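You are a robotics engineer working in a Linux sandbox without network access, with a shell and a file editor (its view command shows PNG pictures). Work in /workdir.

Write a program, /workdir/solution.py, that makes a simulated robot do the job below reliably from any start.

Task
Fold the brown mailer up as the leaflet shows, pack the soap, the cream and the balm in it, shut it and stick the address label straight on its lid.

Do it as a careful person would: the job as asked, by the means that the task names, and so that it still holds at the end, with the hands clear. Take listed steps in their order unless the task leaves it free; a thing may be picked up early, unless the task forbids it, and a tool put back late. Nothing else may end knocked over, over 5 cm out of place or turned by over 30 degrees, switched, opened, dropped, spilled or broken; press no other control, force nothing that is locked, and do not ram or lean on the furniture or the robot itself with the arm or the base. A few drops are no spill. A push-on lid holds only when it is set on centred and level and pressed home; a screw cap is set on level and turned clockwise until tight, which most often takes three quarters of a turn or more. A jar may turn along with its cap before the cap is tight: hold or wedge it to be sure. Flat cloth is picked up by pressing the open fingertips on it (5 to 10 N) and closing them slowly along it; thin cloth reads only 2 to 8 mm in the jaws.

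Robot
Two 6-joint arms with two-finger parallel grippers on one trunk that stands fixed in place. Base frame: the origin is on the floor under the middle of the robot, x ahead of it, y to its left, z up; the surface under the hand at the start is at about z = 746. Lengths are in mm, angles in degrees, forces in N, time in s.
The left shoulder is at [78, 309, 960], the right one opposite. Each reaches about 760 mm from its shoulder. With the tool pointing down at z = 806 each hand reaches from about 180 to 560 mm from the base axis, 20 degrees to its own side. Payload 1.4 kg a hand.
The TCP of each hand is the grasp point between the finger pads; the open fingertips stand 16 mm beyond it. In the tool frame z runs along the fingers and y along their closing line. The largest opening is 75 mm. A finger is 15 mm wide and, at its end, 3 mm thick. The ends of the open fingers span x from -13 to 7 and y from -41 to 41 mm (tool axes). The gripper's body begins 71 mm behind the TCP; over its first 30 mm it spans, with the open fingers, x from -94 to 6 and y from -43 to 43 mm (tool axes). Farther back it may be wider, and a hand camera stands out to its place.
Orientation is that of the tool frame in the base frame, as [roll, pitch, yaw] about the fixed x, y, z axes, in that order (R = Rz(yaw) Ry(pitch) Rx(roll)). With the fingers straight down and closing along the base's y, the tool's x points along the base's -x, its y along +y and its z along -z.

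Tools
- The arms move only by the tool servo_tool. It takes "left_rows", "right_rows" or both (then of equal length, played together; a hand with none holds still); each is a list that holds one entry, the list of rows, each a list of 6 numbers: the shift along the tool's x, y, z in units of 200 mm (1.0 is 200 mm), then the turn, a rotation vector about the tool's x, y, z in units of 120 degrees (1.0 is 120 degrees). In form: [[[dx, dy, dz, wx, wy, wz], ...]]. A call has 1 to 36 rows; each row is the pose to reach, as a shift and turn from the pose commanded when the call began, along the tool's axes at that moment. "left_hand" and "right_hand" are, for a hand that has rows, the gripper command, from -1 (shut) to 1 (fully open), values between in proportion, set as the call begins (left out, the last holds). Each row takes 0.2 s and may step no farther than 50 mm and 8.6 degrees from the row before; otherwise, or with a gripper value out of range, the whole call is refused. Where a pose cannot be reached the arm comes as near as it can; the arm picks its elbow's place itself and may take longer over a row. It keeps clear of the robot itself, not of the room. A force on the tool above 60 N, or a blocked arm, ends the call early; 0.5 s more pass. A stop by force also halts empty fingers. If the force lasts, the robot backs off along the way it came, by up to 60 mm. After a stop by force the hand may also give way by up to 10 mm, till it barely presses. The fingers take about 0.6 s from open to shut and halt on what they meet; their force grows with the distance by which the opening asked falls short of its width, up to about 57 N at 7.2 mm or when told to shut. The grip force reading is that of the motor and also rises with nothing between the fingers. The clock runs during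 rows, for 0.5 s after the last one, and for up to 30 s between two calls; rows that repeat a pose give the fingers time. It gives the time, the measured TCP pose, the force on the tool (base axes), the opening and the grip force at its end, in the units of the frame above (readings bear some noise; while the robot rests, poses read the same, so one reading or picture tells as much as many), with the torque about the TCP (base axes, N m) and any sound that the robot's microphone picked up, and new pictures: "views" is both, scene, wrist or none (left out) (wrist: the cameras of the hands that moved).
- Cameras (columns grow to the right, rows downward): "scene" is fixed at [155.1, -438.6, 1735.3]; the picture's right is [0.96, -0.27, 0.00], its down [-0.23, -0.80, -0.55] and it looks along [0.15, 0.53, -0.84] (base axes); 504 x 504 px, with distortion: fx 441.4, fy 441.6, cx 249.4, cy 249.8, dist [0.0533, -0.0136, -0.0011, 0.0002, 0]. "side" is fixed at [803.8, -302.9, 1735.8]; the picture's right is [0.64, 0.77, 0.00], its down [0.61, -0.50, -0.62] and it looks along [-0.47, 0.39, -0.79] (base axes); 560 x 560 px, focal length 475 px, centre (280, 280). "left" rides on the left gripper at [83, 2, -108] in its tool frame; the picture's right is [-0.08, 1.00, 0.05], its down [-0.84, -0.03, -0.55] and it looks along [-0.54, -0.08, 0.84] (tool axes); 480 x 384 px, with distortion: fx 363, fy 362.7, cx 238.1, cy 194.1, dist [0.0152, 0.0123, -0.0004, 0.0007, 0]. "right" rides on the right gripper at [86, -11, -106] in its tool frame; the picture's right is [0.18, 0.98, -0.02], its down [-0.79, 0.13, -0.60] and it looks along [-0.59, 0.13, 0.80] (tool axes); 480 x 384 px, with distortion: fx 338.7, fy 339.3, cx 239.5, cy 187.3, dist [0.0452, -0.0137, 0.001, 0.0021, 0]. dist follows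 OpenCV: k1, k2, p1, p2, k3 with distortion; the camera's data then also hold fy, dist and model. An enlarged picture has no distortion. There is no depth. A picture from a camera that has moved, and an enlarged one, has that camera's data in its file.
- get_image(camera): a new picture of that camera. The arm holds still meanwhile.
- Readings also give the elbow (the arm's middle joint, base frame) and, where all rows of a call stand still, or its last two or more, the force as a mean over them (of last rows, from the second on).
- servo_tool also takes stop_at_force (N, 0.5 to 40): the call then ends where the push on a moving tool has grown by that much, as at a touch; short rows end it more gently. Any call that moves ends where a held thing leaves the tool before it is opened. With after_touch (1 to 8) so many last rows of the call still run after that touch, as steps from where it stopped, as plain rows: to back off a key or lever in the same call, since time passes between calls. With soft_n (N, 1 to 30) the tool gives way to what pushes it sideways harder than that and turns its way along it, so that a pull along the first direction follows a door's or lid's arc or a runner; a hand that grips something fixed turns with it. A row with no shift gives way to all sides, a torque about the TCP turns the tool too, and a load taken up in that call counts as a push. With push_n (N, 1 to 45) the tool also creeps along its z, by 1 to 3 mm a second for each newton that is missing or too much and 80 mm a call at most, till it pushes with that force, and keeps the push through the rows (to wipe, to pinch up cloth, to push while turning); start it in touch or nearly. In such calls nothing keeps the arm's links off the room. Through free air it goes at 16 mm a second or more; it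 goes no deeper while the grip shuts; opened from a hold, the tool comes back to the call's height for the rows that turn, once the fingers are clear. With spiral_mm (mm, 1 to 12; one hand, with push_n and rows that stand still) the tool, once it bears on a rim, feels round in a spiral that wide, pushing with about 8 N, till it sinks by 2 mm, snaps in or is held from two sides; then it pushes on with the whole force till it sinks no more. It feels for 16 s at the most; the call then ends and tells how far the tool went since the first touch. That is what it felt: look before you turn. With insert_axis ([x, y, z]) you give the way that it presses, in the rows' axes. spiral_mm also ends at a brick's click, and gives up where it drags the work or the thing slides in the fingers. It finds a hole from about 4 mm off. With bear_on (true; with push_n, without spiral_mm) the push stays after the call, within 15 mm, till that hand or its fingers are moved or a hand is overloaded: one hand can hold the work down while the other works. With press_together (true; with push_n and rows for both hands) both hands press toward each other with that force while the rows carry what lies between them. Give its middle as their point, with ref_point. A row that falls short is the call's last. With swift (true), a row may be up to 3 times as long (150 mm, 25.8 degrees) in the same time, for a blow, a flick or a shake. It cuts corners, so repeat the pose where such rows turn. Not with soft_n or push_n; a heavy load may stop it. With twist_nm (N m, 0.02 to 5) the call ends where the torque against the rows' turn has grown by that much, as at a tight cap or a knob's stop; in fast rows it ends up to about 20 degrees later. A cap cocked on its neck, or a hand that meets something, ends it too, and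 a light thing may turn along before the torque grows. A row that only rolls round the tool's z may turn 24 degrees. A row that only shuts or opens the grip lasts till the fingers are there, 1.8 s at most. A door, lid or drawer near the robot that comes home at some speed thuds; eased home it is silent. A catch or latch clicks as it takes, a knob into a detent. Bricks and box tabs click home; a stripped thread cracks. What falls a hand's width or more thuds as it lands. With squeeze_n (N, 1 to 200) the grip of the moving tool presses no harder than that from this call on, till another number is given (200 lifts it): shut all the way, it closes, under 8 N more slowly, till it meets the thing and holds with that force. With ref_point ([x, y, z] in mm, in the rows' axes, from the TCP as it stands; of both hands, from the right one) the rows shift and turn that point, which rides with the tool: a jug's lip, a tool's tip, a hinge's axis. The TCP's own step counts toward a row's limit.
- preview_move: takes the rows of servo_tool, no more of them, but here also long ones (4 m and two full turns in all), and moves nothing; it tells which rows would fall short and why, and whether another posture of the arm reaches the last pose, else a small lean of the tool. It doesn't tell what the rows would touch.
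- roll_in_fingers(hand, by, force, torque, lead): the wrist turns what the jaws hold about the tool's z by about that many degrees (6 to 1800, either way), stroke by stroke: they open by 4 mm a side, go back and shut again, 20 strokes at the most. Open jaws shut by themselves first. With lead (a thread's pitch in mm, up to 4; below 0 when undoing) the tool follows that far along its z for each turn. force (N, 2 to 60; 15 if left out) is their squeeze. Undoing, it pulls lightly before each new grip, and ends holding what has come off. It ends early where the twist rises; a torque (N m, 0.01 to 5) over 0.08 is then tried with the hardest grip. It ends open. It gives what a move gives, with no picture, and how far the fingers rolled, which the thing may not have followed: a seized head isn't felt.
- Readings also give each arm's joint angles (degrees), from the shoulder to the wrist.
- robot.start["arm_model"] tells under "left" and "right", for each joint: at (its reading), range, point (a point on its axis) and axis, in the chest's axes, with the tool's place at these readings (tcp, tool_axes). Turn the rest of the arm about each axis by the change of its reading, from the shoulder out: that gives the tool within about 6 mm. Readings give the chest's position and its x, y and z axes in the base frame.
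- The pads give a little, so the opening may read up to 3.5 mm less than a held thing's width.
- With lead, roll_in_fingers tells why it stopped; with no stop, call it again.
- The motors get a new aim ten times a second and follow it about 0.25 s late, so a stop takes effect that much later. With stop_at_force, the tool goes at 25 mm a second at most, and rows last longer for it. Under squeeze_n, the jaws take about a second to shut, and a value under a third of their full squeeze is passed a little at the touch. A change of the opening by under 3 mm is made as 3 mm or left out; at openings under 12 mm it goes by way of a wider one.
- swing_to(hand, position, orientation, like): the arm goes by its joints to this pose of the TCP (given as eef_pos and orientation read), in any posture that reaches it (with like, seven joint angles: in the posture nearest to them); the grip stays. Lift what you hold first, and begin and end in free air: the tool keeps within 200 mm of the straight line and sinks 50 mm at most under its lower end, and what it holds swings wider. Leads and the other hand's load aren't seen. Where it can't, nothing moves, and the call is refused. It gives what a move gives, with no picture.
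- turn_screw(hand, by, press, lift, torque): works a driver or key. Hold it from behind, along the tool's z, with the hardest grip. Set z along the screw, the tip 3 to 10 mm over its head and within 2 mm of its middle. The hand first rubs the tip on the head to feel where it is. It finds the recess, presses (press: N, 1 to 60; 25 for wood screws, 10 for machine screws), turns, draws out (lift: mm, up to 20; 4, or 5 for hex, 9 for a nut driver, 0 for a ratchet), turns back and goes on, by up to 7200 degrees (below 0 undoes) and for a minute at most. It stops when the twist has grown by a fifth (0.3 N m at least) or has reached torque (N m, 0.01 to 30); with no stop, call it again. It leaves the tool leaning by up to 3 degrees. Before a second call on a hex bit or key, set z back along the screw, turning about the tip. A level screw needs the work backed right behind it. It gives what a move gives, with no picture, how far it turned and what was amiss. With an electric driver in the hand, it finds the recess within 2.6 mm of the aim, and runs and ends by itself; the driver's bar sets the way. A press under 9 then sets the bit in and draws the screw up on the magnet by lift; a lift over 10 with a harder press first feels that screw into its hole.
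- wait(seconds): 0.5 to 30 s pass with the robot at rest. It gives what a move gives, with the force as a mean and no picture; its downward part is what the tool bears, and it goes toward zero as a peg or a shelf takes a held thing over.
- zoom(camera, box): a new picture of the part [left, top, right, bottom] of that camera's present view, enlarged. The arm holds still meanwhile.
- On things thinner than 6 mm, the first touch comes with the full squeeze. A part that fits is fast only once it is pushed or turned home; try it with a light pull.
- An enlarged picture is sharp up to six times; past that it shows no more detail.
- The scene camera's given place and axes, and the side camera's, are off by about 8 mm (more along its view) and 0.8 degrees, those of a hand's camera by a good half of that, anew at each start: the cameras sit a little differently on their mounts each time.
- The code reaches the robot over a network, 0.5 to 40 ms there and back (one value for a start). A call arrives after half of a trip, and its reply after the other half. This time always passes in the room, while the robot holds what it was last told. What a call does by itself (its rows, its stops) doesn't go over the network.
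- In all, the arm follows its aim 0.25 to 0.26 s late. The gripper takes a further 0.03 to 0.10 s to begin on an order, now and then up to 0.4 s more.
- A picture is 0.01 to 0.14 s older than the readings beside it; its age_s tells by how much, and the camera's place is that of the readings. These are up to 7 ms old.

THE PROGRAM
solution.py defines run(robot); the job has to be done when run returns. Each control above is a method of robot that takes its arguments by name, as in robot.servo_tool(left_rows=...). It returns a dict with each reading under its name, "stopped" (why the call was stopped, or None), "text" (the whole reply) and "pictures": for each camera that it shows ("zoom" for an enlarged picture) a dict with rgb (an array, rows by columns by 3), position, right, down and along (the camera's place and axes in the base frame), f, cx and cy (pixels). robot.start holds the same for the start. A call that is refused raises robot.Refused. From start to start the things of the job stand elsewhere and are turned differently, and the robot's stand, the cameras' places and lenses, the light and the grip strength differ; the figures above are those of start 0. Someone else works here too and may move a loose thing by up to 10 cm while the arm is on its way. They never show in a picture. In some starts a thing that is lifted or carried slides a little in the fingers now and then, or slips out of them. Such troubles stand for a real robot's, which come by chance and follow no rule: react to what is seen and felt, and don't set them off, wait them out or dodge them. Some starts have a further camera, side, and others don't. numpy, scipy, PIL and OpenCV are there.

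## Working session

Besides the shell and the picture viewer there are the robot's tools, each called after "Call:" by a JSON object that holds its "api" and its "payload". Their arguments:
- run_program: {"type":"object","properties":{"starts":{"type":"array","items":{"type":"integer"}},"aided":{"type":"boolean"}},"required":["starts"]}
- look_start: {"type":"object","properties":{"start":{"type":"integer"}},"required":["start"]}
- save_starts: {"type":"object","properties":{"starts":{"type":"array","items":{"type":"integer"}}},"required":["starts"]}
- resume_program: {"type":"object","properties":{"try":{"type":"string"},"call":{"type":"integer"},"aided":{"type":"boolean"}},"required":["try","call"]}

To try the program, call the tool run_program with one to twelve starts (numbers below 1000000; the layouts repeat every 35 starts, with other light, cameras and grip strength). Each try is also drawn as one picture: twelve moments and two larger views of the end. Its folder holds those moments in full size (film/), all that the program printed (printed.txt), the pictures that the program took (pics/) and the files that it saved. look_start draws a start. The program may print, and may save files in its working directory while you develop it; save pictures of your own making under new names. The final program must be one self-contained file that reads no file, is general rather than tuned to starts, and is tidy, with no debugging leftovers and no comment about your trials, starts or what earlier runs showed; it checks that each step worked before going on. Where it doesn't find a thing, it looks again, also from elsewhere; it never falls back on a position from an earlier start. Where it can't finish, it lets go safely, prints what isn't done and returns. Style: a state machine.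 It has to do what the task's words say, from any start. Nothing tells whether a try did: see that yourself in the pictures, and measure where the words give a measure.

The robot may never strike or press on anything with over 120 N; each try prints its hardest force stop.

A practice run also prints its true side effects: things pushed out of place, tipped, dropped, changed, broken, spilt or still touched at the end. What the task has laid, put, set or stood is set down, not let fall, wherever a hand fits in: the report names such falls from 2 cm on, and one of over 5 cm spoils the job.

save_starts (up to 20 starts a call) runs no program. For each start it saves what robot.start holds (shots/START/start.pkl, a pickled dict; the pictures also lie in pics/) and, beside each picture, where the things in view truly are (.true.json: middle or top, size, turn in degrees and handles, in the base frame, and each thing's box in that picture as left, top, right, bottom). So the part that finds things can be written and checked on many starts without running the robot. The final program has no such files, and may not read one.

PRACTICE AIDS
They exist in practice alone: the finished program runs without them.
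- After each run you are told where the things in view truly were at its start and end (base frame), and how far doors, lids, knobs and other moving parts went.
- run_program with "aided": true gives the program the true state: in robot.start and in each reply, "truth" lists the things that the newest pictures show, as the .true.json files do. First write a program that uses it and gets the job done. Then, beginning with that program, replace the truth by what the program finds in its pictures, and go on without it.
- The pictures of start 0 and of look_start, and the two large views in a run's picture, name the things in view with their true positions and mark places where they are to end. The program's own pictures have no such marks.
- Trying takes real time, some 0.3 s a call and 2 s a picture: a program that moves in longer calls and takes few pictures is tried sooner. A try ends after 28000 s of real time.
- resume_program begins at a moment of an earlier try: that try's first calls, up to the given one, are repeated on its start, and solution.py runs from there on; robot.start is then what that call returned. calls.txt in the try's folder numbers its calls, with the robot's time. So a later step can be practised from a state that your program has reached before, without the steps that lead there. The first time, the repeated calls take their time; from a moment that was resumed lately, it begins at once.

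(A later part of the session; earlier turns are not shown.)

```bash
cd /workdir && cat src/n_job.py
```

```text
from m_label import *  # DEV


# ---------------------------------------------------------------- the job

# Room (mm) that the flat blank should keep from each thing, and how much that matters.
ELBOW_ROOM = [("feeder", 12, 1.0), ("feeder", 70, 0.008), ("board", 14, 1.0), ("board", 45, 0.01), ("leaflet", 8, 1.0)]


class Job(Labeller):
    """The state machine. Each state does a step, checks it and names the state that follows."""

    TRIES = 6

    def __init__(self, robot):
        super().__init__(robot)
        self.state, self.visits = ("survey",), Counter()
        self.nearest, self.flaws = 0.0, []

    def run(self):
        while self.state != ("done",) and self.visits[self.state] < self.TRIES:
            if enter(self): return  # TRACE
            self.visits[self.state] += 1
            try:
                if self.shaken and self.state != ("survey",):
                    free = [hand for hand in HANDS if hand not in self.burdens]
                    self.look(free[self.visits[self.state] % len(free)], "back", "lid")
                self.state = getattr(self, "state_" + self.state[0])(*self.state[1:])
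            except (Failure, self.rig.robot.Refused) as trouble:
                print(f"{' '.join(self.state)}: {trouble}")
                if failed(self, trouble): return  # TRACE
                self.let_go()
        for hand in list(self.burdens):
            self.attempt(self.put_back, hand)
        self.let_go()
        if self.state != ("done",):
            self.flaws.append(f"the step '{' '.join(self.state)}' and all that follows it")
        print("Not done: " + "; ".join(self.flaws) if self.flaws else "The mailer is packed, shut and labelled.")

    def attempt(self, step, *args, **options):
        try:
            step(*args, **options)
        except (Failure, self.rig.robot.Refused) as trouble:
            print(f"letting go: {trouble}")

    def let_go(self):
        """Free the hands of the mailer and draw them back. What they carry stays in them."""
        for hand in sorted(HANDS, key=lambda h: h in self.holds):
            self.attempt(self.release, hand)
            if hand not in self.burdens:
                self.attempt(self.rig.grip, hand, max(self.arms[hand].opening + 8, 26), squeeze_n=200)
            self.attempt(self.park, hand)
        self.angles.update(bottom=0.0, front=self.angles["front"] + self.angles["bottom"])
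        self.shaken = True

    def crowding(self, spots, yaw, wishes=ELBOW_ROOM):
        """How badly the flat blank would lack room at each of these spots."""
        rim = cut_edges({})[0][::3] @ rot(EZ, yaw).T + spots[:, None]
        return 0.3 * np.maximum(self.nearest - spots[:, 0], 0) ** 2 + sum(
            weight * np.maximum(room - box_distance(rim, *self.obstacles[name]).min(1), 0) ** 2
            for name, room, weight in wishes)

    def folding_place(self):
        """Where the blank has room, both lying straight and turned for folding."""
        options = []
        for y in range(-150, 96, 5):
            spots = np.array([(x, y, 0) for x in range(370, 451, 5)])
            turned = np.array([turned_for_folding(x, y) for x in spots[:, 0]])
            cost = (self.crowding(spots, 0) + self.crowding(turned[:, :3, 3], heading_of(turned[0]), ELBOW_ROOM[:-1])) / 2
            cost += ((spots[:, 0] - 400) / 25) ** 2 + ((y + 60) / 35) ** 2
            options.append((cost.min(), *spots[cost.argmin(), :2]))
        note("folding place", np.array(min(options)))  # TRACE
        return placed(*min(options)[1:], 0)

    def way_to(self, goal):
        """Places that lead the flat blank to the goal past its neighbours."""
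        count = steps_between(self.place, goal, 100, 16)
        offsets = plan_grid((-60, -60), (61, 61), 6, 0).reshape(-1, 3)
        places = [blend(self.place, goal, i / count) for i in range(1, count)]
        costs = [self.crowding(p[:3, 3] + offsets, heading_of(p)) + (offsets ** 2).sum(1) / 100 for p in places]
        return [shifted(p, offsets[cost.argmin()]) for p, cost in zip(places, costs)] + [goal]

    def box_place(self, room, yaw, low, high):
        """A place for the box with this room to the feeder, between these bounds of y."""
        return placed(max(385, self.nearest - 45), np.clip(corners(self.obstacles["feeder"])[:, 1].max() + room, low, high), yaw)

    def state_survey(self):
        for hand in HANDS:
            self.park(hand)
        if not self.find_blank():
            raise Failure("the blank is not in sight")
        anchor(self)  # TRACE
        x, y = self.place[:2, 3]
        self.nearest = x - 28
        self.obstacles = {"right": Block(placed(400, y - 530, 0), vec(400, 300, 80)),
                          "left": Block(placed(400, y + 530, 0), vec(400, 300, 30)),
                          "leaflet": Block(placed(x + 400, y, 0), vec(110, 400, 230))}
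        self.calibrate("right")
        self.check_blank()
        self.find_label(self.beside("right"))
        self.park("right")
        self.calibrate("left")
        self.check_blank()
        self.find_leaflet("left")
        self.find_cartons(CARTONS, self.beside("left"))
        del self.obstacles["left"]
        self.find_board()
        self.shaken = False
        self.look("left", "left inner", "lid")
        return "align",

    def state_align(self):
        goal, attempt = self.folding_place(), self.visits[self.state] - 1
        if steps_between(self.place, goal, 7 + 3 * attempt, 2.5 + attempt / 2) == 1:
            return "tip",
        # The fingers take the diagonal that turns the blank best, or the other one if that has not worked.
        ahead = (1 if heading_of(self.place) > 0 else -1) * (-1) ** (attempt in (2, 4))
        self.slide(vec(ahead * (DEPTH + 8), EAR_END + 3, 0), vec(ahead * 9, 16, 0), self.way_to(goal))
        self.park("right")
        self.look("left", "left inner", "lid")
        return self.state

    def state_tip(self):
        if self.angles["bottom"] > 8 or self.angles["front"] > 15:
            return "prop",
        if steps_between(self.place, self.folding_place(), 24, 5.5) > 1:
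            self.let_go()
            del self.visits["align",]
            return "align",
        self.tip_up()
        self.look("left", "lid", "left wing")
        return ("prop",) if self.angles["bottom"] > 8 else self.state

    def state_prop(self):
        if self.angles["back"] > 30:
            return "back",
        if self.angles["bottom"] + self.angles["front"] < 8:
            return "tip",
        self.raise_back()
        self.look("right", "lid", "right inner")
        return self.state

    def state_back(self):
        if self.angles["back"] > 80:
            return "front",
        self.hold_flap()
        self.set_back()
        self.look("left", "back", "left back ear", "left front ear")
        return self.state

    def state_front(self):
        if self.angles["front"] > 75:
            return "ear", "left", "back"
        self.hold_flap()
        self.set_front()
        self.look("left", "back", "left back ear", "left front ear")
        return self.state

    def state_ear(self, side, wall):
        if self.angles[f"{side} {wall} ear"] > 88 - self.visits[self.state]:
            return ("ear", side, "front") if wall == "back" else ("flap", side)
        self.hold_flap() if side == "left" else self.take_side("left")
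        self.fold_ear(side, wall)
        self.look(side, "back", side + " back ear", side + " front ear", side + " outer")
        return self.state

    def steady(self, side):
        """The other hand grips the box while this side's flap is folded."""
        if self.holds.get(other(side)) not in ("front", "side"):
            self.take_front("right", [{"back": 88}]) if side == "left" else self.take_side("left")
            self.look(side, "back", side + " top", side + " inner")

    def state_flap(self, side):
        if self.angles[side + " outer"] > 20:
            return "roll", side
        self.steady(side)
        self.raise_flap(side)
        self.look(side, "back", side + " top", side + " inner")
        return self.state

    def state_roll(self, side):
        if side in self.walls:
            return ("swap",) if side == "left" else ("turn",)
        self.steady(side)
        leaning_back, askew = self.angles["back"] < 82, heading_of(self.place) > 8
        if leaning_back:
            self.square_back(side)
        if askew:
            self.carry(other(side), placed(max(self.place[0, 3], 405), self.place[1, 3] + 15, 0))
        if leaning_back or askew:
            self.look(side, "back", side + " top", side + " inner")
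        self.roll_flap(side)
        self.release(other(side))
        self.park(other(side))
        return self.state

    def state_swap(self):
        self.take_side("left")
        self.carry("left", self.box_place(340, 0, -60, min(self.place[1, 3] + 120, 150)))
        self.look("right", "back", "right back ear", "right front ear")
        return "ear", "right", "back"

    def state_turn(self):
        self.take_side("right")
        self.carry("right", self.box_place(210, 40, -30, 60))
        self.release("right")
        self.park("right")
        self.look("left", "back")
        return "pick", "cream"

    def state_pick(self, name):
        if self.visits[self.state] > 1 and self.lies_inside(name):
            return "packed", name
        last = self.goods[name]
        way = [Block(blend(last.place, self.place, k), vec(90, 90, 0)) for k in (0.4, 0.75, 1)]
        self.find_cartons([name], self.around(last, 260) + [self.around(b, 440)[0] for b in way] + self.beside("left"))
        if steps_between(last.place, self.goods[name].place, 30, 360) > 1:
            self.find_cartons([name], self.around(self.goods[name], 260))
        self.rig.heard = ""
        self.pick(name)
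        if "crack" in self.rig.heard:
            self.flaws.append(f"the carton of the {name} has been dented")
        return "stow", name

    def state_stow(self, name):
        if "left" in self.burdens:
            self.stow(name)
            self.look("left", "back")
        return "packed" if self.lies_inside(name) else "pick", name

    def state_packed(self, name):
        self.packed.append(name)
        self.obstacles.pop(name, None)
        rest = [n for n in CARTONS if n not in self.packed]
        return ("pick", rest[0]) if rest else ("face",)

    def state_face(self):
        self.take_side("right")
        self.carry("right", self.box_place(175, 0, -40, 60))
        self.look("left", "lid", "left wing")
        return "wing", "left"

    def state_wing(self, side):
        wing = side + " wing"
        if self.angles[wing] > 84 - self.visits[self.state]:
            return ("wing", "right") if side == "left" else ("tuck",)
        self.take_side(other(side))
        if side in self.holds:
            self.release(side)
            self.park(side)
        if side == "right" and self.visits[self.state] == 1:
            self.carry("left", self.box_place(210, 0, 25, 60))
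            self.look(side, "lid", wing)
        self.turn_wing(side) if self.angles[wing] < 35 else self.pinch_wing(side)
        self.look(side, "lid", wing, "tuck")
        return self.state

    def state_tuck(self):
        if self.angles["tuck"] > 28:
            return "lid",
        self.take_side("left")
        self.break_tuck("right")
        self.look("right", "lid", "tuck")
        return self.state

    def state_lid(self):
        if self.angles["lid"] + self.angles["back"] > 177:
            return "peel",
        if self.angles["tuck"] < 58 and self.angles["lid"] < 10:
            self.take_side("left")
        self.shut_lid("right")
        self.park("left")
        self.look("right", "lid")
        return self.state

    def state_peel(self):
        self.find_label(self.around(self.label, 230) + self.beside("right"))
        del self.obstacles["label"]
        grip, take_tilt, lay_tilt, turn = self.plan_label()
        if turn:
            self.slide(vec(DEPTH + 11, 70, 50), 14 * EX, [self.place @ placed(0, 0, turn)])
            self.park("left")
            self.look("right", "lid")
            return self.state
        self.take_label(grip, take_tilt, lay_tilt)
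        return "stick",

    def state_stick(self):
        if "right" in self.burdens:
            self.look("left", "lid")
            self.stick_label()
        return ("rub",) if self.label_on_lid() is not None else ("peel",)

    def state_rub(self):
        self.rub_label()
        self.look("right", "lid")
        off = self.label_on_lid()
        note("label off", off, lab(), lab("brown mailer"), tr("lid"))  # TRACE
        if off is None or np.hypot(*off[:2]) > 15 or abs(off[5]) > 6:
            self.flaws.append("the label is not straight in the middle of the lid")
        if self.angles["lid"] + self.angles["back"] < 174:
            self.flaws.append("the lid has come up again")
        return "done",


def run(robot):
    Job(robot).run()
```

```bash
cd /workdir && cat src/c_rig.py
```

```text
from b_fit import *  # DEV


# ---------------------------------------------------------------- the arms
# The work frame has the base's axes, with z = 0 on the table top.

TIP = vec(0, 0, 16)
FRICTION = vec(0.15, 0.39, 0.18, 0.14, 0.24, 0.23)
BACKLASH = 0.13
STIFFNESS = vec(78, 78, 74, 14, 14, 11)
# Errors of an arm: joint zeros, joint scales, sag of the wrist, stand, camera mount.
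ERROR_MEAN = np.r_[0, 0.6, 0.4, 0, 0, 0, -0.2, 0, -0.4, 0, -0.2, 0, 0.4, 0.1, 0.2, 0.13,
                   0, 0, 0, 0, -0.9, 0, np.zeros(6)]
ERROR_SIGMA = np.r_[1.2, 1.2, 1.2, 2.5, 2.5, 2.5, 0.3, 0.8, 0.6, 0.7, 0.5, 0.2, 0.3, 0.3, 0.1, 0.1,
                    20, 20, 12, 0.4, 0.5, 1.0, 5, 4, 5, 0.4, 0.4, 0.4]
# Half the thickness of the shut fingers along the tool's z.
FINGER_Z, FINGER_HALF = vec(-63, -53, -12, 16), vec(23.3, 23.3, 6.3, 1.9)


class Failure(Exception):
    """A step that cannot be finished."""


def tool_pose(tip, pointing, front):
    """Tool pose with the fingertips at tip, the fingers along pointing and the camera toward front."""
    z = unit(np.asarray(pointing, float))
    y = unit(np.cross(z, front))
    return tip_pose(tip, np.c_[np.cross(y, z), y, z])


def tip_pose(tip, r):
    return frame(r, np.asarray(tip, float) - r @ TIP)


def shifted(t, d):
    return frame(t[:3, :3], t[:3, 3] + d)


def backed(t, distance):
    return t @ frame(p=(0, 0, -distance))


def reading(reply, hand):
    turn = Rotation.from_euler("xyz", reply[hand + "_orientation"], degrees=True)
    return frame(turn.as_matrix(), reply[hand + "_eef_pos"])


class Arm:
    """One arm: what it reads, what it was last told, and where its tool truly is."""

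    def __init__(self, start, hand, table):
        self.hand, self.chain = hand, Chain(start, hand)
        self.stand = frame(p=(0, 0, -table))
        self.errors = ERROR_MEAN.copy()
        self.aim = reading(start, hand)
        self.mount = inv(self.aim) @ View(start["pictures"][hand]).pose
        self.way, self.push = np.zeros(6), np.zeros(3)
        self.sights, self.outline, self.tint, self.load = [], None, None, []
        self.q, self.slack = self.chain.at, 0.0
        self.read(start)
        self.wanted = self.q

    def read(self, reply):
        seed = np.array(reply[self.hand + "_joint angles"], float)[JOINTS]
        q = self.chain.solve(reading(reply, self.hand), seed)[0]
        self.slack = np.clip(self.slack + (q[0] - self.q[0]) / BACKLASH, -1, 1)
        self.q = q
        self.opening = reply[self.hand + "_grip_width"]
        self.force = np.array(reply.get(self.hand + "_mean force", reply[self.hand + "_contact_force"]), float)

    def true_pose(self, q, slack, errors=None):
        e = self.errors if errors is None else errors
        tool, points, axes = self.chain.links(q)
        load = (np.cross(apply(tool, vec(-44, 0, -115)) - points[3:5], -0.011 * EZ) * axes[3:5]).sum(1)
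        dq = e[:6] + e[6:12] * (q - vec(20, 50, 70, 45, 90, 0)) / 100
        dq[0] -= BACKLASH * slack
        dq[3:5] += e[12:14] * load + e[14:16] * np.tanh(load / 0.1)
        return self.foot(e) @ self.chain.links(q + dq)[0]

    def foot(self, errors):
        """The robot's base frame in the work frame, as this arm finds it."""
        root = self.chain.points[0]
        return self.stand @ frame(rotvec(errors[19:22]), errors[16:19] + root) @ frame(p=-root)

    @property
    def pose(self):
        return self.true_pose(self.q, self.slack)

    @property
    def tip(self):
        return apply(self.pose, TIP)

    @property
    def goal(self):
        return self.true_pose(self.wanted, self.way[0])

    def eye(self, errors=None):
        e = self.errors if errors is None else errors
        return self.mount @ frame(rotvec(e[25:28]), e[22:25])

    def posture(self, poses):
        """Nearly exact joint readings for many true tool poses, and the places of the arm's joints."""
        foot = self.foot(self.errors)
        q, joints = self.chain.posture(inv(foot) @ np.asarray(poses))
        return q - self.errors[:6], apply(foot, joints)

    def poses(self, postures):
        return self.foot(self.errors) @ self.chain.links(postures + self.errors[:6])[0]

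    def lead(self, q, push):
        """How far the joints' commands have to lie ahead for the fingertips to exert this push."""
        tool, points, axes = self.chain.links(q)
        tip = tool[..., None, :3, :3] @ TIP + tool[..., None, :3, 3]
        return np.degrees(np.cross(axes, tip - points) @ push / 1000 / STIFFNESS)

    def lag(self, pose=None):
        """The further push that would bring the fingertips to where they are wanted."""
        leads = np.stack([self.lead(self.q, axis) for axis in np.eye(3)], 1)
        wanted = self.wanted if pose is None else self.joints(pose, self.slack)
        return np.linalg.lstsq(leads / FRICTION[:, None], (wanted - self.q) / FRICTION, rcond=None)[0]

    def joints(self, pose, slack=0.0):
        exact = self.posture(pose)[0]
        if exact[2] < -50:
            return exact
        q = np.clip(exact, self.chain.low, self.chain.high)
        for _ in range(2):
            q = q + wrap(exact - self.posture(self.true_pose(q, slack))[0])
        return q

    def relaxed(self, pose, margin):
        """The pose, turned about the fingertips as far as it takes to keep the joints off their ends."""
        for _ in range(8):
            q = self.joints(pose)
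            if self.chain.margin(q) >= margin:
                break
            inside = np.clip(q, self.chain.low + margin + 1, self.chain.high - margin - 1)
            tip, turn = apply(pose, TIP), self.true_pose(q + 0.6 * (inside - q), 0.0)[:3, :3]
            too_far = q[2] < -50
            pose = tip_pose(tip, rot(unit(np.cross(EZ, self.chain.points[0] - tip)), 4) @ pose[:3, :3] if too_far else turn)
        return pose

    def rows(self, path, pushes):
        """Rows for true tool poses, led so that the soft joints overcome their friction and exert the pushes."""
        aims = [self.aim]
        for pose, push in zip(path, pushes):
            q = self.joints(pose, self.way[0])
            if -25 < self.chain.margin(q) < 1 or q[2] < -50:
                q = self.joints(self.relaxed(pose, 1), self.way[0])
            if self.chain.margin(q) < -3:
                raise Failure(f"the {self.hand} hand cannot reach its next pose")
            way = np.clip(self.way + (q - self.wanted) / 0.12, -1, 1)
            q[0] += BACKLASH * (way[0] - self.way[0])
            self.wanted, self.way = q, way
            self.push = np.array(push, float)
            lead = FRICTION * way + self.lead(q, self.push)
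            aim = self.chain.links(np.clip(q + lead, self.chain.low + 1, self.chain.high - 1))[0]
            step = gap(aims[-1], aim)
            excess = max(np.linalg.norm(step[:3]) / 49.5, np.linalg.norm(step[3:]) / 8.5)
            aims.append(aim if excess <= 1 else blend(aims[-1], aim, 1 / excess))
        back, self.aim = inv(aims.pop(0)), aims[-1]
        return [[float(v) for v in np.r_[d[:3, 3] / 200, logrot(d[:3, :3]) / 120]] for d in (back @ a for a in aims)]

    def restart(self):
        self.aim, self.wanted, self.way = self.chain.links(self.q)[0], self.q, np.zeros(6)
        self.push = np.zeros(3)

    def view(self, picture):
        """The hand camera's picture, with its true pose and with the fingers masked."""
        view = View(picture)
        view.pose = self.pose @ self.eye()
        for s in (1, -1):
            for rim in ([(7, 16), (-7, 16), (7, -12), (-34, -12)], [(7, -12), (-34, -12), (7, -66), (-96, -50)]):
                corners = [(x, s * (self.opening / 2 + k * np.interp(z - 13 * (z < -20), FINGER_Z, FINGER_HALF)), z)
                           for x, z in rim for k in (0, 1)] + [(7, s * (self.opening / 2 + 23.3), -53)] * (rim[0][1] < 0)
                hull = cv2.convexHull(np.round(view.project(np.array(corners), self.eye())).astype(np.int32))
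                cv2.fillConvexPoly(view.free, hull, 0)
        body = [(x, y, z) for x in (7, -96) for y in (-62, 62) for z in (-60, -80)]
        cv2.fillConvexPoly(view.free, cv2.convexHull(view.project(np.array(body), self.eye()).astype(np.int32)), 0)
        view.free = cv2.erode(view.free, np.ones((7, 7) if self.outline else (31, 31)))
        return view

    def trace_fingers(self, views):
        """Find the outline of the shut fingers in pictures with different backgrounds."""
        view = views[0]
        light = cv2.GaussianBlur(np.median([v.layers[..., 0] for v in views], axis=0), (0, 0), 0.8)
        z = np.r_[np.arange(12, -10, -2.0), np.arange(-16, -48, -3.0)]
        half = np.interp(z, FINGER_Z, FINGER_HALF)
        places = np.vstack([np.c_[0 * z + 6.3, s * half, z] for s in (1, -1)] + [[6.1, 0, 15.6]] * 6)
        outward = np.vstack([np.tile(s * EY, (len(z), 1)) for s in (1, -1)] + [unit(EX + EZ)] * 6)
        px = view.project(places, self.mount)
        across = unit(view.project(places + outward, self.mount) - px)
        shifts = np.stack(np.meshgrid(np.arange(-30, 31), np.arange(-30, 31)), -1).reshape(-1, 1, 2)
        contrast = sample(light, px + shifts + 2 * across) - sample(light, px + shifts - 2 * across)
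        px = px + shifts[np.argmax(contrast.sum(1))]
        offsets = np.arange(-9, 9.1, 0.5)
        rise = np.gradient(np.exp(sample(light, px[:, None] + offsets[:, None] * across[:, None])), axis=1)
        offset, _ = peaks(offsets, rise / rise.max(), 8)
        self.outline = (view, places, across, px + offset[:, None] * across)

    def calibrate(self):
        """Fit the arm's errors to the camera poses that were measured against the blank."""
        def residual(e):
            parts = [root @ gap(seen, inv(place) @ self.true_pose(q, slack, e) @ self.eye(e))
                     for q, slack, place, seen, root in self.sights]
            if self.outline:
                view, places, across, found = self.outline
                parts.append(((view.project(places, self.eye(e)) - found) * across).sum(1) / 3)
            return np.concatenate(parts + [(e - ERROR_MEAN) / ERROR_SIGMA])

        count = 6 * len(self.sights)
        for _ in range(2):
            r = residual(self.errors)
            jac = np.stack([(residual(self.errors + d) - r) / 0.01 for d in 0.01 * np.eye(len(ERROR_MEAN))], 1)
            w = np.ones(len(r))
            for _ in range(8):
                step = -np.linalg.solve(jac.T @ (jac * w[:, None]), jac.T @ (w * r))
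                misfit = ((r + jac @ step)[:count].reshape(-1, 6) ** 2).mean(1)
                w[:count] = np.repeat(1 / (1 + misfit / 3), 6)
            self.errors = self.errors + step
        return misfit


def steps_between(a, b, shift, turn):
    d = gap(a, b)
    return max(1, math.ceil(np.linalg.norm(d[:3]) / shift), math.ceil(np.linalg.norm(d[3:]) / turn))


def through(start, poses, speed):
    """Row poses along straight lines through the given poses, at about speed mm/s."""
    path = []
    for a, b in zip([start] + list(poses), poses):
        n = steps_between(a, b, min(0.2 * speed, 42), 7.0)
        at_tip = frame(p=TIP)
        path += [blend(a @ at_tip, b @ at_tip, (i + 1) / n) @ inv(at_tip) for i in range(n)]
    return path


class Rig:
    """Both arms and the cameras, moved and read in the work frame."""

    def __init__(self, robot):
        self.robot = robot
        start = robot.start
        self.table = start["chest position"][2] - 210
        self.arms = {h: Arm(start, h, self.table) for h in HANDS}
        self.fixed = {c: View(p) for c, p in start["pictures"].items() if c not in HANDS}
        for view in self.fixed.values():
            view.pose = shifted(view.pose, -self.table * EZ)
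        self.heard = ""

    def call(self, tool, **args):
        reply = getattr(self.robot, tool)(**args)
        if "left_eef_pos" in reply:
            for arm in self.arms.values():
                arm.read(reply)
        self.heard += " ".join(str(v) for k, v in reply.items() if "sound" in k or "heard" in k)
        trace(self, tool, args, reply)  # TRACE
        return reply

    def play(self, paths, grips=None, pushes=None, **options):
        """Run row poses for one or both hands, with a push of the fingertips for each row."""
        count = max(len(p) for p in paths.values())
        paths = {h: p + p[-1:] * (count - len(p)) for h, p in paths.items()}
        pushes = {h: list((pushes or {}).get(h, [np.zeros(3)])) for h in paths}
        pushes = {h: p + p[-1:] * (count - len(p)) for h, p in pushes.items()}
        first = 0
        for _ in range(count // 36 + 6):
            part = slice(first, min(first + 36, count))
            args = {h + "_rows": [self.arms[h].rows(p[part], pushes[h][part])] for h, p in paths.items()}
            for h, width in (grips or {}).items():
                args[h + "_hand"] = float(np.clip(width / 37.5 - 1, -1, 1))
            reply = self.call("servo_tool", **args, **options)
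            stopped = reply["stopped"] or ""
            for h in paths if stopped else ():
                self.arms[h].restart()
            for h in (h for h in HANDS if stopped and h not in paths):
                # A stop commands both hands to where they are, so the idle one has to take up its push again.
                goal, push = self.arms[h].goal, self.arms[h].push
                self.arms[h].restart()
                if push.any():
                    self.call("servo_tool", **{h + "_rows": [self.arms[h].rows([goal] * 3, [push] * 3)]})
            if "left the tool" in stopped:
                # Card that springs away from the fingers counts as lost; whoever carries checks the grip.
                row = re.search(r"row (\d+)", stopped)
                first = min(first + int(row[1]), part.stop) - 1 if row else part.stop - 1
                continue
            if stopped or any("out of reach" in key for key in reply):
                for h in paths:
                    self.settle(h, reply)
                break
            for h in paths:
                if abs(self.arms[h].way[0]) == 1:
                    self.arms[h].slack = self.arms[h].way[0]
            first = part.stop
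            if first == count:
                return
        raise Failure(f"a move of the {' and '.join(paths)} hand ended early")

    def settle(self, hand, reply):
        """After a call that ended early, command the hand to where it is."""
        self.arms[hand].restart()
        try:
            self.call("swing_to", hand=hand, position=list(reply[hand + "_eef_pos"]),
                      orientation=list(reply[hand + "_orientation"]))
        except self.robot.Refused:
            pass

    def line(self, hand, poses, speed=100, grip=None, push=(0, 0, 0), **options):
        path = through(self.arms[hand].goal, poses, speed)
        self.play({hand: path}, None if grip is None else {hand: grip}, {hand: [vec(*push)]}, **options)

    def press(self, hand, push, rows=3):
        arm = self.arms[hand]
        self.play({hand: [arm.goal] * rows}, None, {hand: np.linspace(arm.push, push, rows + 1)[1:]})

    def grip(self, hand, width, rows=3, **options):
        self.play({hand: [self.arms[hand].goal] * rows}, {hand: width}, **options)

    def sweep(self, hand, a, b):
        """Row poses from a to b: the fingertips go straight while the wrist turns the way its joints allow."""
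        arm = self.arms[hand]
        qa, qb = arm.joints(a), arm.joints(b)
        pa, pb = apply(a, TIP), apply(b, TIP)
        n = steps_between(a, b, 40, 7.0)
        for _ in range(30):
            path = [tip_pose(pa + s * (pb - pa), arm.true_pose(qa + s * (qb - qa), 0.0)[:3, :3])
                    for s in np.arange(1, n + 1) / n]
            if arm.chain.margin(arm.posture(path)[0]).min() < 1:
                path = [arm.true_pose(qa + s * (qb - qa), 0.0) for s in np.arange(1, n + 1) / n]
            if all(steps_between(p, q, 44, 7.6) == 1 for p, q in zip([a] + path, path)):
                break
            n += 1 + n // 10
        return path

    def picture(self, camera):
        picture = self.call("get_image", camera=camera)["pictures"][camera]
        if camera in HANDS:
            return self.arms[camera].view(picture)
        view = View(picture)
        view.pose = self.fixed[camera].pose
        return view

    def close_up(self, camera, points):
        """An enlarged picture from a fixed camera that takes in these points."""
        whole = self.fixed[camera]
        px = whole.project(points, whole.pose)
        size = np.array(whole.rgb.shape[1::-1])
        half = np.clip(0.5 * np.ptp(px, axis=0).max() + 6, size.min() / 12, size.min() / 2)
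        middle = np.clip(0.5 * (px.min(0) + px.max(0)), half, size - half)
        box = [int(round(v)) for v in np.r_[middle - half, middle + half]]
        view = View(self.call("zoom", camera=camera, box=box)["pictures"]["zoom"])
        view.pose = whole.pose
        return view
```

```bash
cd /workdir && cat src/f_moves.py && cat src/m_label.py
```

```text
from e_survey import *  # DEV


# ---------------------------------------------------------------- planned moves

class Stop:
    """A place for the fingertips, on a face with this normal, while the mailer has these angles."""

    def __init__(self, point, normal, angles, skip=(), lean=180):
        self.point, self.normal, self.angles, self.skip, self.lean = point, normal, angles, skip, lean

    def poses(self, turns, spot=TIP):
        reach = np.abs(self.normal @ turns) @ vec(6.1, 1.9, 0)
        return poses_at(self.point + reach[:, None] * self.normal, turns, spot)


def fork(rim, way, opening, tilt, lean=0.0, out=0.0, up=0.0, depth=0.0):
    """Tool pose astride an edge, which lies so deep on the outer finger's pad. At tilt 90 the fingers
    run along the panel; way tells on which side the camera is."""
    r = rot(EX, -tilt) @ rot(EY, lean) @ leaning(0, 0, 180 if way > 0 else 0)
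    return rim @ frame(r, vec(0, out, up) - r @ vec(0, way * opening / 2, TIP[2] - depth))


class Mover(Bench):
    """Moves whose hand orientation is chosen by the room there is."""

    def strain(self, hand, poses, angles, opening=0.0, skip=(), mate=True, push=np.zeros(3)):
        """Per pose: 0 with ample room, 1 where the arm just touches something or a joint is at its end."""
        arm, poses = self.arms[hand], np.asarray(poses)
        q = arm.posture(poses)[0]
        cost = np.maximum((18 - arm.chain.margin(q)) / 14, (34 - q[:, 2]) / 22)
        cost = np.maximum(cost, (16 - plate_gap(arm, q, opening, push)) / 13)
        near = np.flatnonzero(cost < 1)
        cost[cost >= 1] += 3
        if not len(near):
            return cost
        centres, radii, _ = body_spheres(arm, poses[near], opening)
        want = np.full(len(radii), 20.0)
        spheres = hand_spheres(opening)
        want[:len(spheres)] = np.clip(0.2 * np.hypot(spheres[:, 0], spheres[:, 2] - TIP[2]), 0, 20)
        free = centres[..., 2].copy()
        low = free - radii < 250
        lying = [n for n, t in folded(angles).items() if t[2, 2] > 0.999 and t[2, 3] < 1]
        free[low] = np.minimum(free[low], card_distance(centres[low], self.place, angles, lying + list(skip)))
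        for place, half in self.boxes():
            free = np.minimum(free, box_distance(centres, place, half) - 4)
        lack = ((want - free + radii) / (want + 2.5)).max(-1)
        if mate:
            theirs = self.arms[other(hand)]
            there, their_radii, _ = body_spheres(theirs, theirs.goal, theirs.opening)
            big, bigger = radii > 3, their_radii > 3
            apart = sphere_gap(centres[:, big], radii[big], there[bigger], their_radii[bigger])
            lack = np.maximum(lack, (40 - apart) / 26)
        cost[near] = np.maximum(cost[near], lack)
        return np.maximum(cost, 0)

    def plan(self, hand, stops, liking=None, opening=0.0, spot=TIP, turns=None, mate=True):
        """One tool pose per stop, with much room and little turning from one to the next."""
        turns = self.place[:3, :3] @ (LEANINGS if turns is None else turns)
        extra = np.zeros(len(turns)) if liking is None else liking(turns)
        trail, total = [], None
        for stop in stops:
            poses = stop.poses(turns, spot)
            strain = self.strain(hand, poses, stop.angles, opening, stop.skip, mate)
            good = np.flatnonzero((strain < 1.4) & (-turns[:, 2, 2] >= math.cos(math.radians(stop.lean))))
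            if not len(good):
                note("no room at", len(trail), strain.min(), self.strain(hand, poses, stop.angles, opening, stop.skip, False).min())  # TRACE
                raise Failure(f"the {hand} hand has no room for its move")
            q = self.arms[hand].posture(poses[good])[0]
            cost, before = 2 * strain[good] ** 2 / (1.5 - strain[good]) + extra[good], None
            if trail:
                turn = turn_between(turns[good], trail[-1][0][:, :3, :3])
                step = turn / 150 + (turn / 50) ** 2 + 1e3 * (turn > 36)
                step += total + 1e3 * (np.abs(q[:, None, 5] - trail[-1][1][:, 5]) > 70)
                before = step.argmin(1)
                cost = cost + step.min(1)
            total = cost
            trail.append((poses[good], q, before, strain[good]))
        if total.min() > 1e3:
            raise Failure(f"the {hand} hand has no room for its move")
        i, path, worst = total.argmin(), [], []
        for poses, _, before, strain in trail[::-1]:
            path.append(poses[i])
            worst.append(strain[i])  # TRACE
            i = None if before is None else before[i]
        note("plan", hand, [lean_of(inv(self.place) @ p) for p in path[::-1]], np.array(worst[::-1]))  # TRACE
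        return path[::-1]

    def choose(self, hand, options, stages, mate=True, skip=()):
        """The option whose poses have most room. Each stage is (pose of an option, angles, opening)."""
        strains = np.array([self.strain(hand, [pose(*o) for _, o in options], angles, opening, skip, mate)
                            for pose, angles, opening in stages])
        worst = strains.max(0)
        best = np.argmin(worst ** 2 + 0.2 * strains.mean(0) + 5 * (worst >= 1) + [cost for cost, _ in options])
        note("choose", hand, options[best][1], strains[:, best])  # TRACE
        if worst[best] >= 0.8: k = stages[strains[:, best].argmax()]; "MOCK" in globals() and draw(self, {hand: k[0](*options[best][1])}, k[1], {hand: k[2]}); note(why(self, hand, k[0](*options[best][1]), k[1], k[2], skip))  # TRACE
        if worst[best] >= 1.3:
            raise Failure(f"the {hand} hand has no room for its move")
        return options[best][1]

    def lookout(self, hand, points, way, distance):
        """A pose from which the hand's camera sees the points clear of the fingers, from about this way and distance."""
        arm = self.arms[hand]
        eye = arm.eye()
        sight = eye[:3, :3] @ unit(vec(0, -0.2, 1))
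        off = np.degrees(np.arccos(np.clip(-(LEANINGS @ sight) @ unit(way), -1, 1)))
        turns, off = LEANINGS[off < 50], off[off < 50]
        scales, middle = (1, 0.8, 1.3), (points.min(0) + points.max(0)) / 2
        poses = np.vstack([poses_at(middle, turns, eye[:3, 3] + k * distance * sight) for k in scales])
        q = arm.posture(poses)[0]
        cost = np.concatenate([(off / 20) ** 2 + 3 * abs(k - 1) for k in scales])
        cost += np.linalg.norm((q - arm.q) * LEVER, axis=1) / 500 + 1e3 * ((arm.chain.margin(q) < 6) | (q[:, 2] < 20))
        eyes, tip = poses @ eye, apply(inv(eye), TIP)
        x, y, z = np.moveaxis((points - eyes[:, None, :3, 3]) @ eyes[:, :3, :3], -1, 0)
        behind_fingers = np.abs(x / z - tip[0] / tip[2]) < 0.05 + 0.75 * (y / z - tip[1] / tip[2])
        cost += 6 * ((np.abs(x) > 0.62 * z) | (np.abs(y) > 0.49 * z) | behind_fingers).mean(1)
        for part in np.array_split(np.argsort(cost)[:600], 10):
            good = part[(self.room(hand, poses[part], arm.opening).min(-1) > 25) & (cost[part] < 1e3)]
            if len(good):
                return poses[good[0]]
        raise Failure(f"the {hand} hand has no room to look")

    def panel(self, name, angles=None):
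        return self.place @ folded(self.angles if angles is None else angles)[name]

    def face(self, panel, point, angles=None):
        """Where a point of a panel lies, and the normal of the panel's inner face."""
        t = self.panel(panel, angles)
        return apply(t, point), t[:3, 2]

    def rim(self, panel, point, heading, angles=None):
        """A frame on a panel's edge: x along the edge, y outward, z off the inner face."""
        return self.panel(panel, angles) @ placed(*point, heading - 90)

    def shape(self, changes):
        return {**self.angles, **changes}

    def hold(self, hand, u, spots, force, shapes=(), opening=0.0):
        """Press the mailer on the table at one of these spots across it, clear of the shapes that it is to take.

        Open fingers keep it from turning.
        """
        outboard = abs(spots[0]) > WIDTH
        if outboard:
            self.angles.update({f"{hand} {part}": 0.0 for part in ("outer", "top", "inner")})
        turns = self.place[:3, :3] @ (STANCES if opening else LEANINGS[LEANINGS[:, 2, 2] < -0.7])
        poses = np.vstack([Stop(apply(self.place, (u, v, THICK)), EZ, self.angles).poses(turns) for v in spots])
        strain = np.max([self.strain(hand, poses, self.shape(a), opening, (), False, -force * EZ)
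                         for a in shapes or [{}]], 0)
        centres, radii, _ = body_spheres(self.arms[hand], poses, opening)
        across = (radii - SIGN[hand] * apply(inv(self.place), centres)[..., 1]).max(1)
        cost = 3 * strain ** 2 + across / 60 + 2 * (1 + poses[:, 2, 2])
        pose = poses[cost.argmin()]
        note("hold", hand, lean_of(inv(self.place) @ pose), strain[cost.argmin()])  # TRACE
        if strain[cost.argmin()] >= 0.9: note(why(self, hand, pose, self.shape((shapes or [{}])[-1]), opening)); "MOCK" in globals() and draw(self, {hand: pose}, self.shape((shapes or [{}])[-1]), {hand: opening})  # TRACE
        if strain[cost.argmin()] >= 1.3:
            raise Failure(f"the {hand} hand has no room to hold the mailer")
        raised = math.tan(math.radians(self.angles["bottom" if u > -DEPTH else "front"])) * abs(u + DEPTH)
        self.release(hand)
        self.go(hand, shifted(pose, (20 + raised) * EZ), opening, [pose], 40)
        self.holds[hand] = "flap" if outboard else "face"
        self.rig.press(hand, -force * EZ)

    def slide(self, nook, outward, places):
        """Close two fingertips in on the mailer, at this point and its opposite, and slide it through these places."""
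        stages = [self.place]
        for place in places:
            a, n = stages[-1], steps_between(stages[-1], place, 7, 2.0)
            stages += [blend(a, place, (i + 1) / n) for i in range(n)]
        stages = [blend(*stages[:2], k) for k in (0, 0.15, 0.5)] + stages[1:] + stages[-1:] * 2
        paths, pushes, clear, down = {}, {}, {}, 1.7 * (nook[2] == 0)
        for hand, s in SIGN.items():
            turns = np.array([leaning(h, t, 180 - s * k) for t in (0, 8, 16, 24, 32)
                              for h in range(0, 360 if t else 1, 30) for k in (0, 30, 60, 90)])
            middle = stages[len(stages) // 2][:3, :3]

            def at(place, out=0.0):
                point = apply(place, (nook + out * (outward + 30 * EZ)) * (s, s, 1))
                return Stop(point, EZ, self.angles).poses(place[:3, :3] @ middle.T @ turns)

            checks = [at(p) for p in stages[::4]] + [at(stages[0], 1), at(stages[-1], 1)]
            strain = np.max([self.strain(hand, poses, self.angles, 0, PANELS if i else (), False)
                             for i, poses in enumerate(checks)], 0)
            best = np.argmin(3 * strain ** 2 + 8 * turns[:, 2, 2] + turns[:, 0, 0] / 2)
            note("slide", hand, lean_of(turns[best]), strain[best])  # TRACE
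            if strain[best] >= 1.3:
                raise Failure(f"the {hand} hand has no room to slide the mailer")
            path = paths[hand] = [at(p)[best] for p in stages]
            drags = [unit(b[:3, 3] - a[:3, 3] + 3 * EZ) * vec(1, 1, 0) for a, b in zip(path, path[1:])]
            pushes[hand] = np.array([down * (drag - EZ) - (0.5 if down else 2.5) * s * p[:3, :3] @ unit(outward)
                                     for drag, p in zip(drags, stages)])
            clear[hand] = [shifted(path[i], s * stages[i][:3, :3] @ outward) for i in (0, -1)]
            self.go(hand, shifted(clear[hand][0], 20 * EZ), 0, clear[hand][:1], 40)
        self.rig.play({h: clear[h][:1] + through(clear[h][0], paths[h][:1], 25) for h in HANDS}, None,
                      {h: np.linspace(-down * EZ, pushes[h][0] + down / 4 * EZ, 5) for h in HANDS})
        count, extra = len(stages) - 1, {hand: np.zeros(3) for hand in HANDS}
        for rows in np.array_split(np.arange(count - 1), math.ceil(count / 4)) + [[count - 1]]:
            self.rig.play({h: [paths[h][i + 1] for i in rows] for h in HANDS}, None, {h: pushes[h][rows] + extra[h] for h in HANDS})
            extra = {h: np.clip(extra[h] + 0.5 * self.arms[h].lag() * vec(1, 1, 0), -3, 3) for h in HANDS}
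            for h in paths: st(self, "slide %s" % extra[h], h)  # TRACE
        self.place = stages[-1]
        self.rig.play({h: [shifted(blend(paths[h][-1], clear[h][1], k), 30 * k * k * EZ) for k in (0, 0.3, 0.6, 1)] for h in HANDS})

    def lift_off(self, hand, height=25):
        self.rig.press(hand, np.zeros(3), 2)
        self.rig.line(hand, [shifted(self.arms[hand].goal, height * EZ)], 60)

    def release(self, hand):
        """End this hand's hold on the mailer, if it has one."""
        hold = self.holds.pop(hand, None)
        if hold in ("face", "flap"):
            self.lift_off(hand, 14)
        elif hold:
            self.rig.press(hand, np.zeros(3), 1)
            self.rig.grip(hand, 30, 2)
            self.rig.line(hand, [shifted(self.arms[hand].goal, (HEIGHT + 16 - self.arms[hand].tip[2]) * EZ)])

    def shove(self, hand, poses, pushes, speed=60, grip=None):
        """Go through the poses while the fingertips exert the push that belongs to each."""
        arm = self.arms[hand]
        if DEV.get("step") and len(poses) > 2: return [(self.shove(hand, [p], [f], speed, grip), st(self, "step", hand, DEV["step"](arm))) for p, f in zip(poses, pushes)]  # TRACE
        path, forces = [arm.goal], [arm.push]
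        for pose, push in zip(poses, pushes):
            leg = through(path[-1], [pose], speed)
            path += leg
            forces += list(np.linspace(forces[-1], push, len(leg) + 1)[1:])
        self.rig.play({hand: path[1:]}, None if grip is None else {hand: grip}, {hand: forces[1:]})

    def guide(self, hand, poses, pushes, speed=40, extra=np.zeros(3)):
        """Shove through the poses one by one, and add to the pushes what it takes to keep up."""
        for pose, push in zip(poses, pushes):
            self.shove(hand, [pose], [push + extra], speed)
            extra = np.clip(extra + 0.6 * self.arms[hand].lag(), -2.5, 2.5)
            st(self, "guide %s" % extra, hand)  # TRACE
        return extra
from k_lid import *  # DEV


# ---------------------------------------------------------------- the label

DROOP = 14.0


class Labeller(Closer):

    def at_feeder(self, way, lean, tilt, opening, out, up):
        """Tool pose with the lower fingertip so far beyond and above the label's free end."""
        return fork(self.label.place @ placed(-self.label.half[0], 0, 90), way, opening, tilt, lean, out, up)

    def at_lid(self, way, lean, tilt, out, up, opening=0.0, place=None):
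        """Tool pose with the lower fingertip so far before and above the place of the label's far end."""
        place = self.place if place is None else place
        return fork(place @ placed(self.label.half[0], 0, 90, HEIGHT + 2), way, opening, tilt, lean, out, up)

    def plan_label(self):
        """A grip that is within reach at the feeder and over the lid, and the turn of the box that it takes."""
        grips = [(w, b) for w in (1, -1) for b in range(-50, 51, 10)]
        tilts, turns = np.arange(40, 71, 5), (0, 15, 30, 45)

        def best_tilt(*stages):
            strain = np.max([self.strain("right", [at(*g, t) for g in grips for t in tilts], self.angles, 28, PANELS, False)
                             for at in stages], 0).reshape(len(grips), -1)
            cost = strain ** 2 + 5 * (strain > 0.9) + np.abs(tilts - 60) / 40
            return cost.min(1), tilts[cost.argmin(1)]

        take, take_tilts = best_tilt(*(lambda *g, k=k: self.at_feeder(*g, 28, *k) for k in ((10, -11), (-45, 90))))
        lays = [best_tilt(*(lambda *g, k=k: self.at_lid(*g, *k, 0, self.place @ placed(0, 0, turn))
                            for k in ((75, 90), (97, 18), (124, 20)))) for turn in turns]
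        cost = np.array([take + lay + 2.5 * (turn > 0) + turn / 100 for (lay, _), turn in zip(lays, turns)])
        i, j = np.unravel_index(cost.argmin(), cost.shape)
        note("label plan", grips[j], take_tilts[j], lays[i][1][j], turns[i], cost.min())  # TRACE
        if cost.min() > 8:
            raise Failure("the label is out of the right hand's reach")
        return grips[j], take_tilts[j], lays[i][1][j], turns[i]

    def take_label(self, grip, tilt, lay_tilt):
        """Lift the free end on the lower finger, pinch it and peel the label off."""
        hand, opening = "right", 28
        before, *under = (self.at_feeder(*grip, tilt, opening, *k) for k in ((10, -11), (-8, -11), (-9, 3)))
        self.go(hand, before, opening, under, 40)
        self.rig.grip(hand, 0, 4)
        st(self, "label pinched", hand); self.rig.picture("right")  # TRACE
        tip = vec(-9, 3) + polar(opening / 2, 180 - tilt)
        peeled = [self.at_feeder(*grip, tilt, 0, *(tip + k)) for k in ((-29, 71), (-35, 110))]
        length = 2 * self.label.half[0] + tip[0] + 0.2 * tip[1]
        self.burdens[hand] = Burden([peeled[-1], self.at_feeder(*grip, tilt, 0, *tip)], (grip, lay_tilt, length))
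        self.rig.line(hand, peeled, 40)
        self.rig.picture("right")  # TRACE

    def lay_label(self, grip, tilt, length):
        """Set the far end on the lid's back edge and lower the rest along the lid."""
        slope = 90 - tilt + DROOP * math.cos(math.radians(100 - tilt))
        touch = polar(length, slope) + (1, 0)
        above = self.at_lid(*grip, tilt, *(touch + (0, 40)))
        sheet = [(self.label.half[0] - k * touch[0], v, HEIGHT + 42 + k * touch[1]) for k in (0, 0.5, 1) for v in (-32, 0, 32)]
        self.arms["right"].load = [(*p, 14) for p in apply(inv(above) @ self.place, sheet)]
        self.go("right", above)
        self.arms["right"].load = []
        st(self, "over lid", "right"); note(lab()); self.rig.picture("right"); self.rig.picture("left"); shots(self, apply(self.place, (0, 0, 110)), 110)  # TRACE
        self.rig.line("right", [self.at_lid(*grip, tilt, *k) for k in (touch + (0, 8), touch - (0, 6))], 25)
        st(self, "touched", "right"); note(lab())  # TRACE
        self.rig.line("right", [self.at_lid(*grip, tilt, *k) for k in ((length - 9, 34), (length - 3, 18))], 30)
        st(self, "laid", "right"); note(lab())  # TRACE

    def on_top(self, u, v):
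        return self.behind("lid", (LID_AT + DEPTH - u, v), {})

    def stick_label(self):
        """Lay the label down; the left hand pins it while the right one lets go."""
        grip, tilt, length = self.burdens["right"].grip
        self.park("left")
        self.lay_label(grip, tilt, length)
        shots(self, apply(self.place, (0, 0, 60)))  # TRACE
        pin, = self.plan("left", [self.on_top(44, 14)], lambda t: 2 * t[:, 2, 2] + t[:, 0, 0] / 2)
        self.go("left", shifted(pin, 20 * EZ), 0, [pin], 40)
        self.rig.press("left", -7 * EZ)
        del self.burdens["right"]
        self.rig.play({"right": [self.at_lid(*grip, tilt, length - 3, 17, w) for w in (8, 20, 20)]}, {"right": 20})
        self.rig.line("right", [self.at_lid(*grip, tilt, length + out, up, 20) for out, up in ((10, 14), (28, 14))], 25)
        st(self, "released", "right"); note(lab()); shots(self, apply(self.place, (0, 0, 60)))  # TRACE
        self.lift_off("left")
        for hand in HANDS:
            self.park(hand)

    def rub_label(self):
        """Press the label on with both left fingertips, from one end to the other."""
        opening = 46
        self.park("right")
        turns = np.array([leaning(h, t, s) for h in range(0, 181, 30) for t in range(0, 36, 7) for s in (0, 160, 180, 200)])
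        poses = self.plan("left", [self.on_top(u, 0) for u in np.linspace(48, -48, 8)], opening=opening, turns=turns)
        self.go("left", shifted(poses[0], 25 * EZ), opening)
        for pose in poses:
            self.shove("left", [shifted(self.arms["left"].goal, 5 * EZ), shifted(pose, 7 * EZ)] + [pose] * 3,
                       [-k * EZ for k in (0, 0, 0, 5, 9)], 50)
        self.lift_off("left")
        self.park("left")

    def label_on_lid(self):
        """How far the label lies from the lid's middle, or None if it does not show there."""
        top = self.place @ frame(p=(0, 0, HEIGHT + 2))
        for view in self.views("right", self.around(Block(top, LABEL), 260)):
            label = fit_label(view, self.arms["right"].tint, top[2, 3])
            if label:
                off = gap(top, label.place)
                note("label seen", off, lab())  # TRACE
                if np.hypot(*off[:2]) < WIDTH:
                    return np.r_[off[:5], wrap(off[5], 180)]
        return None
```

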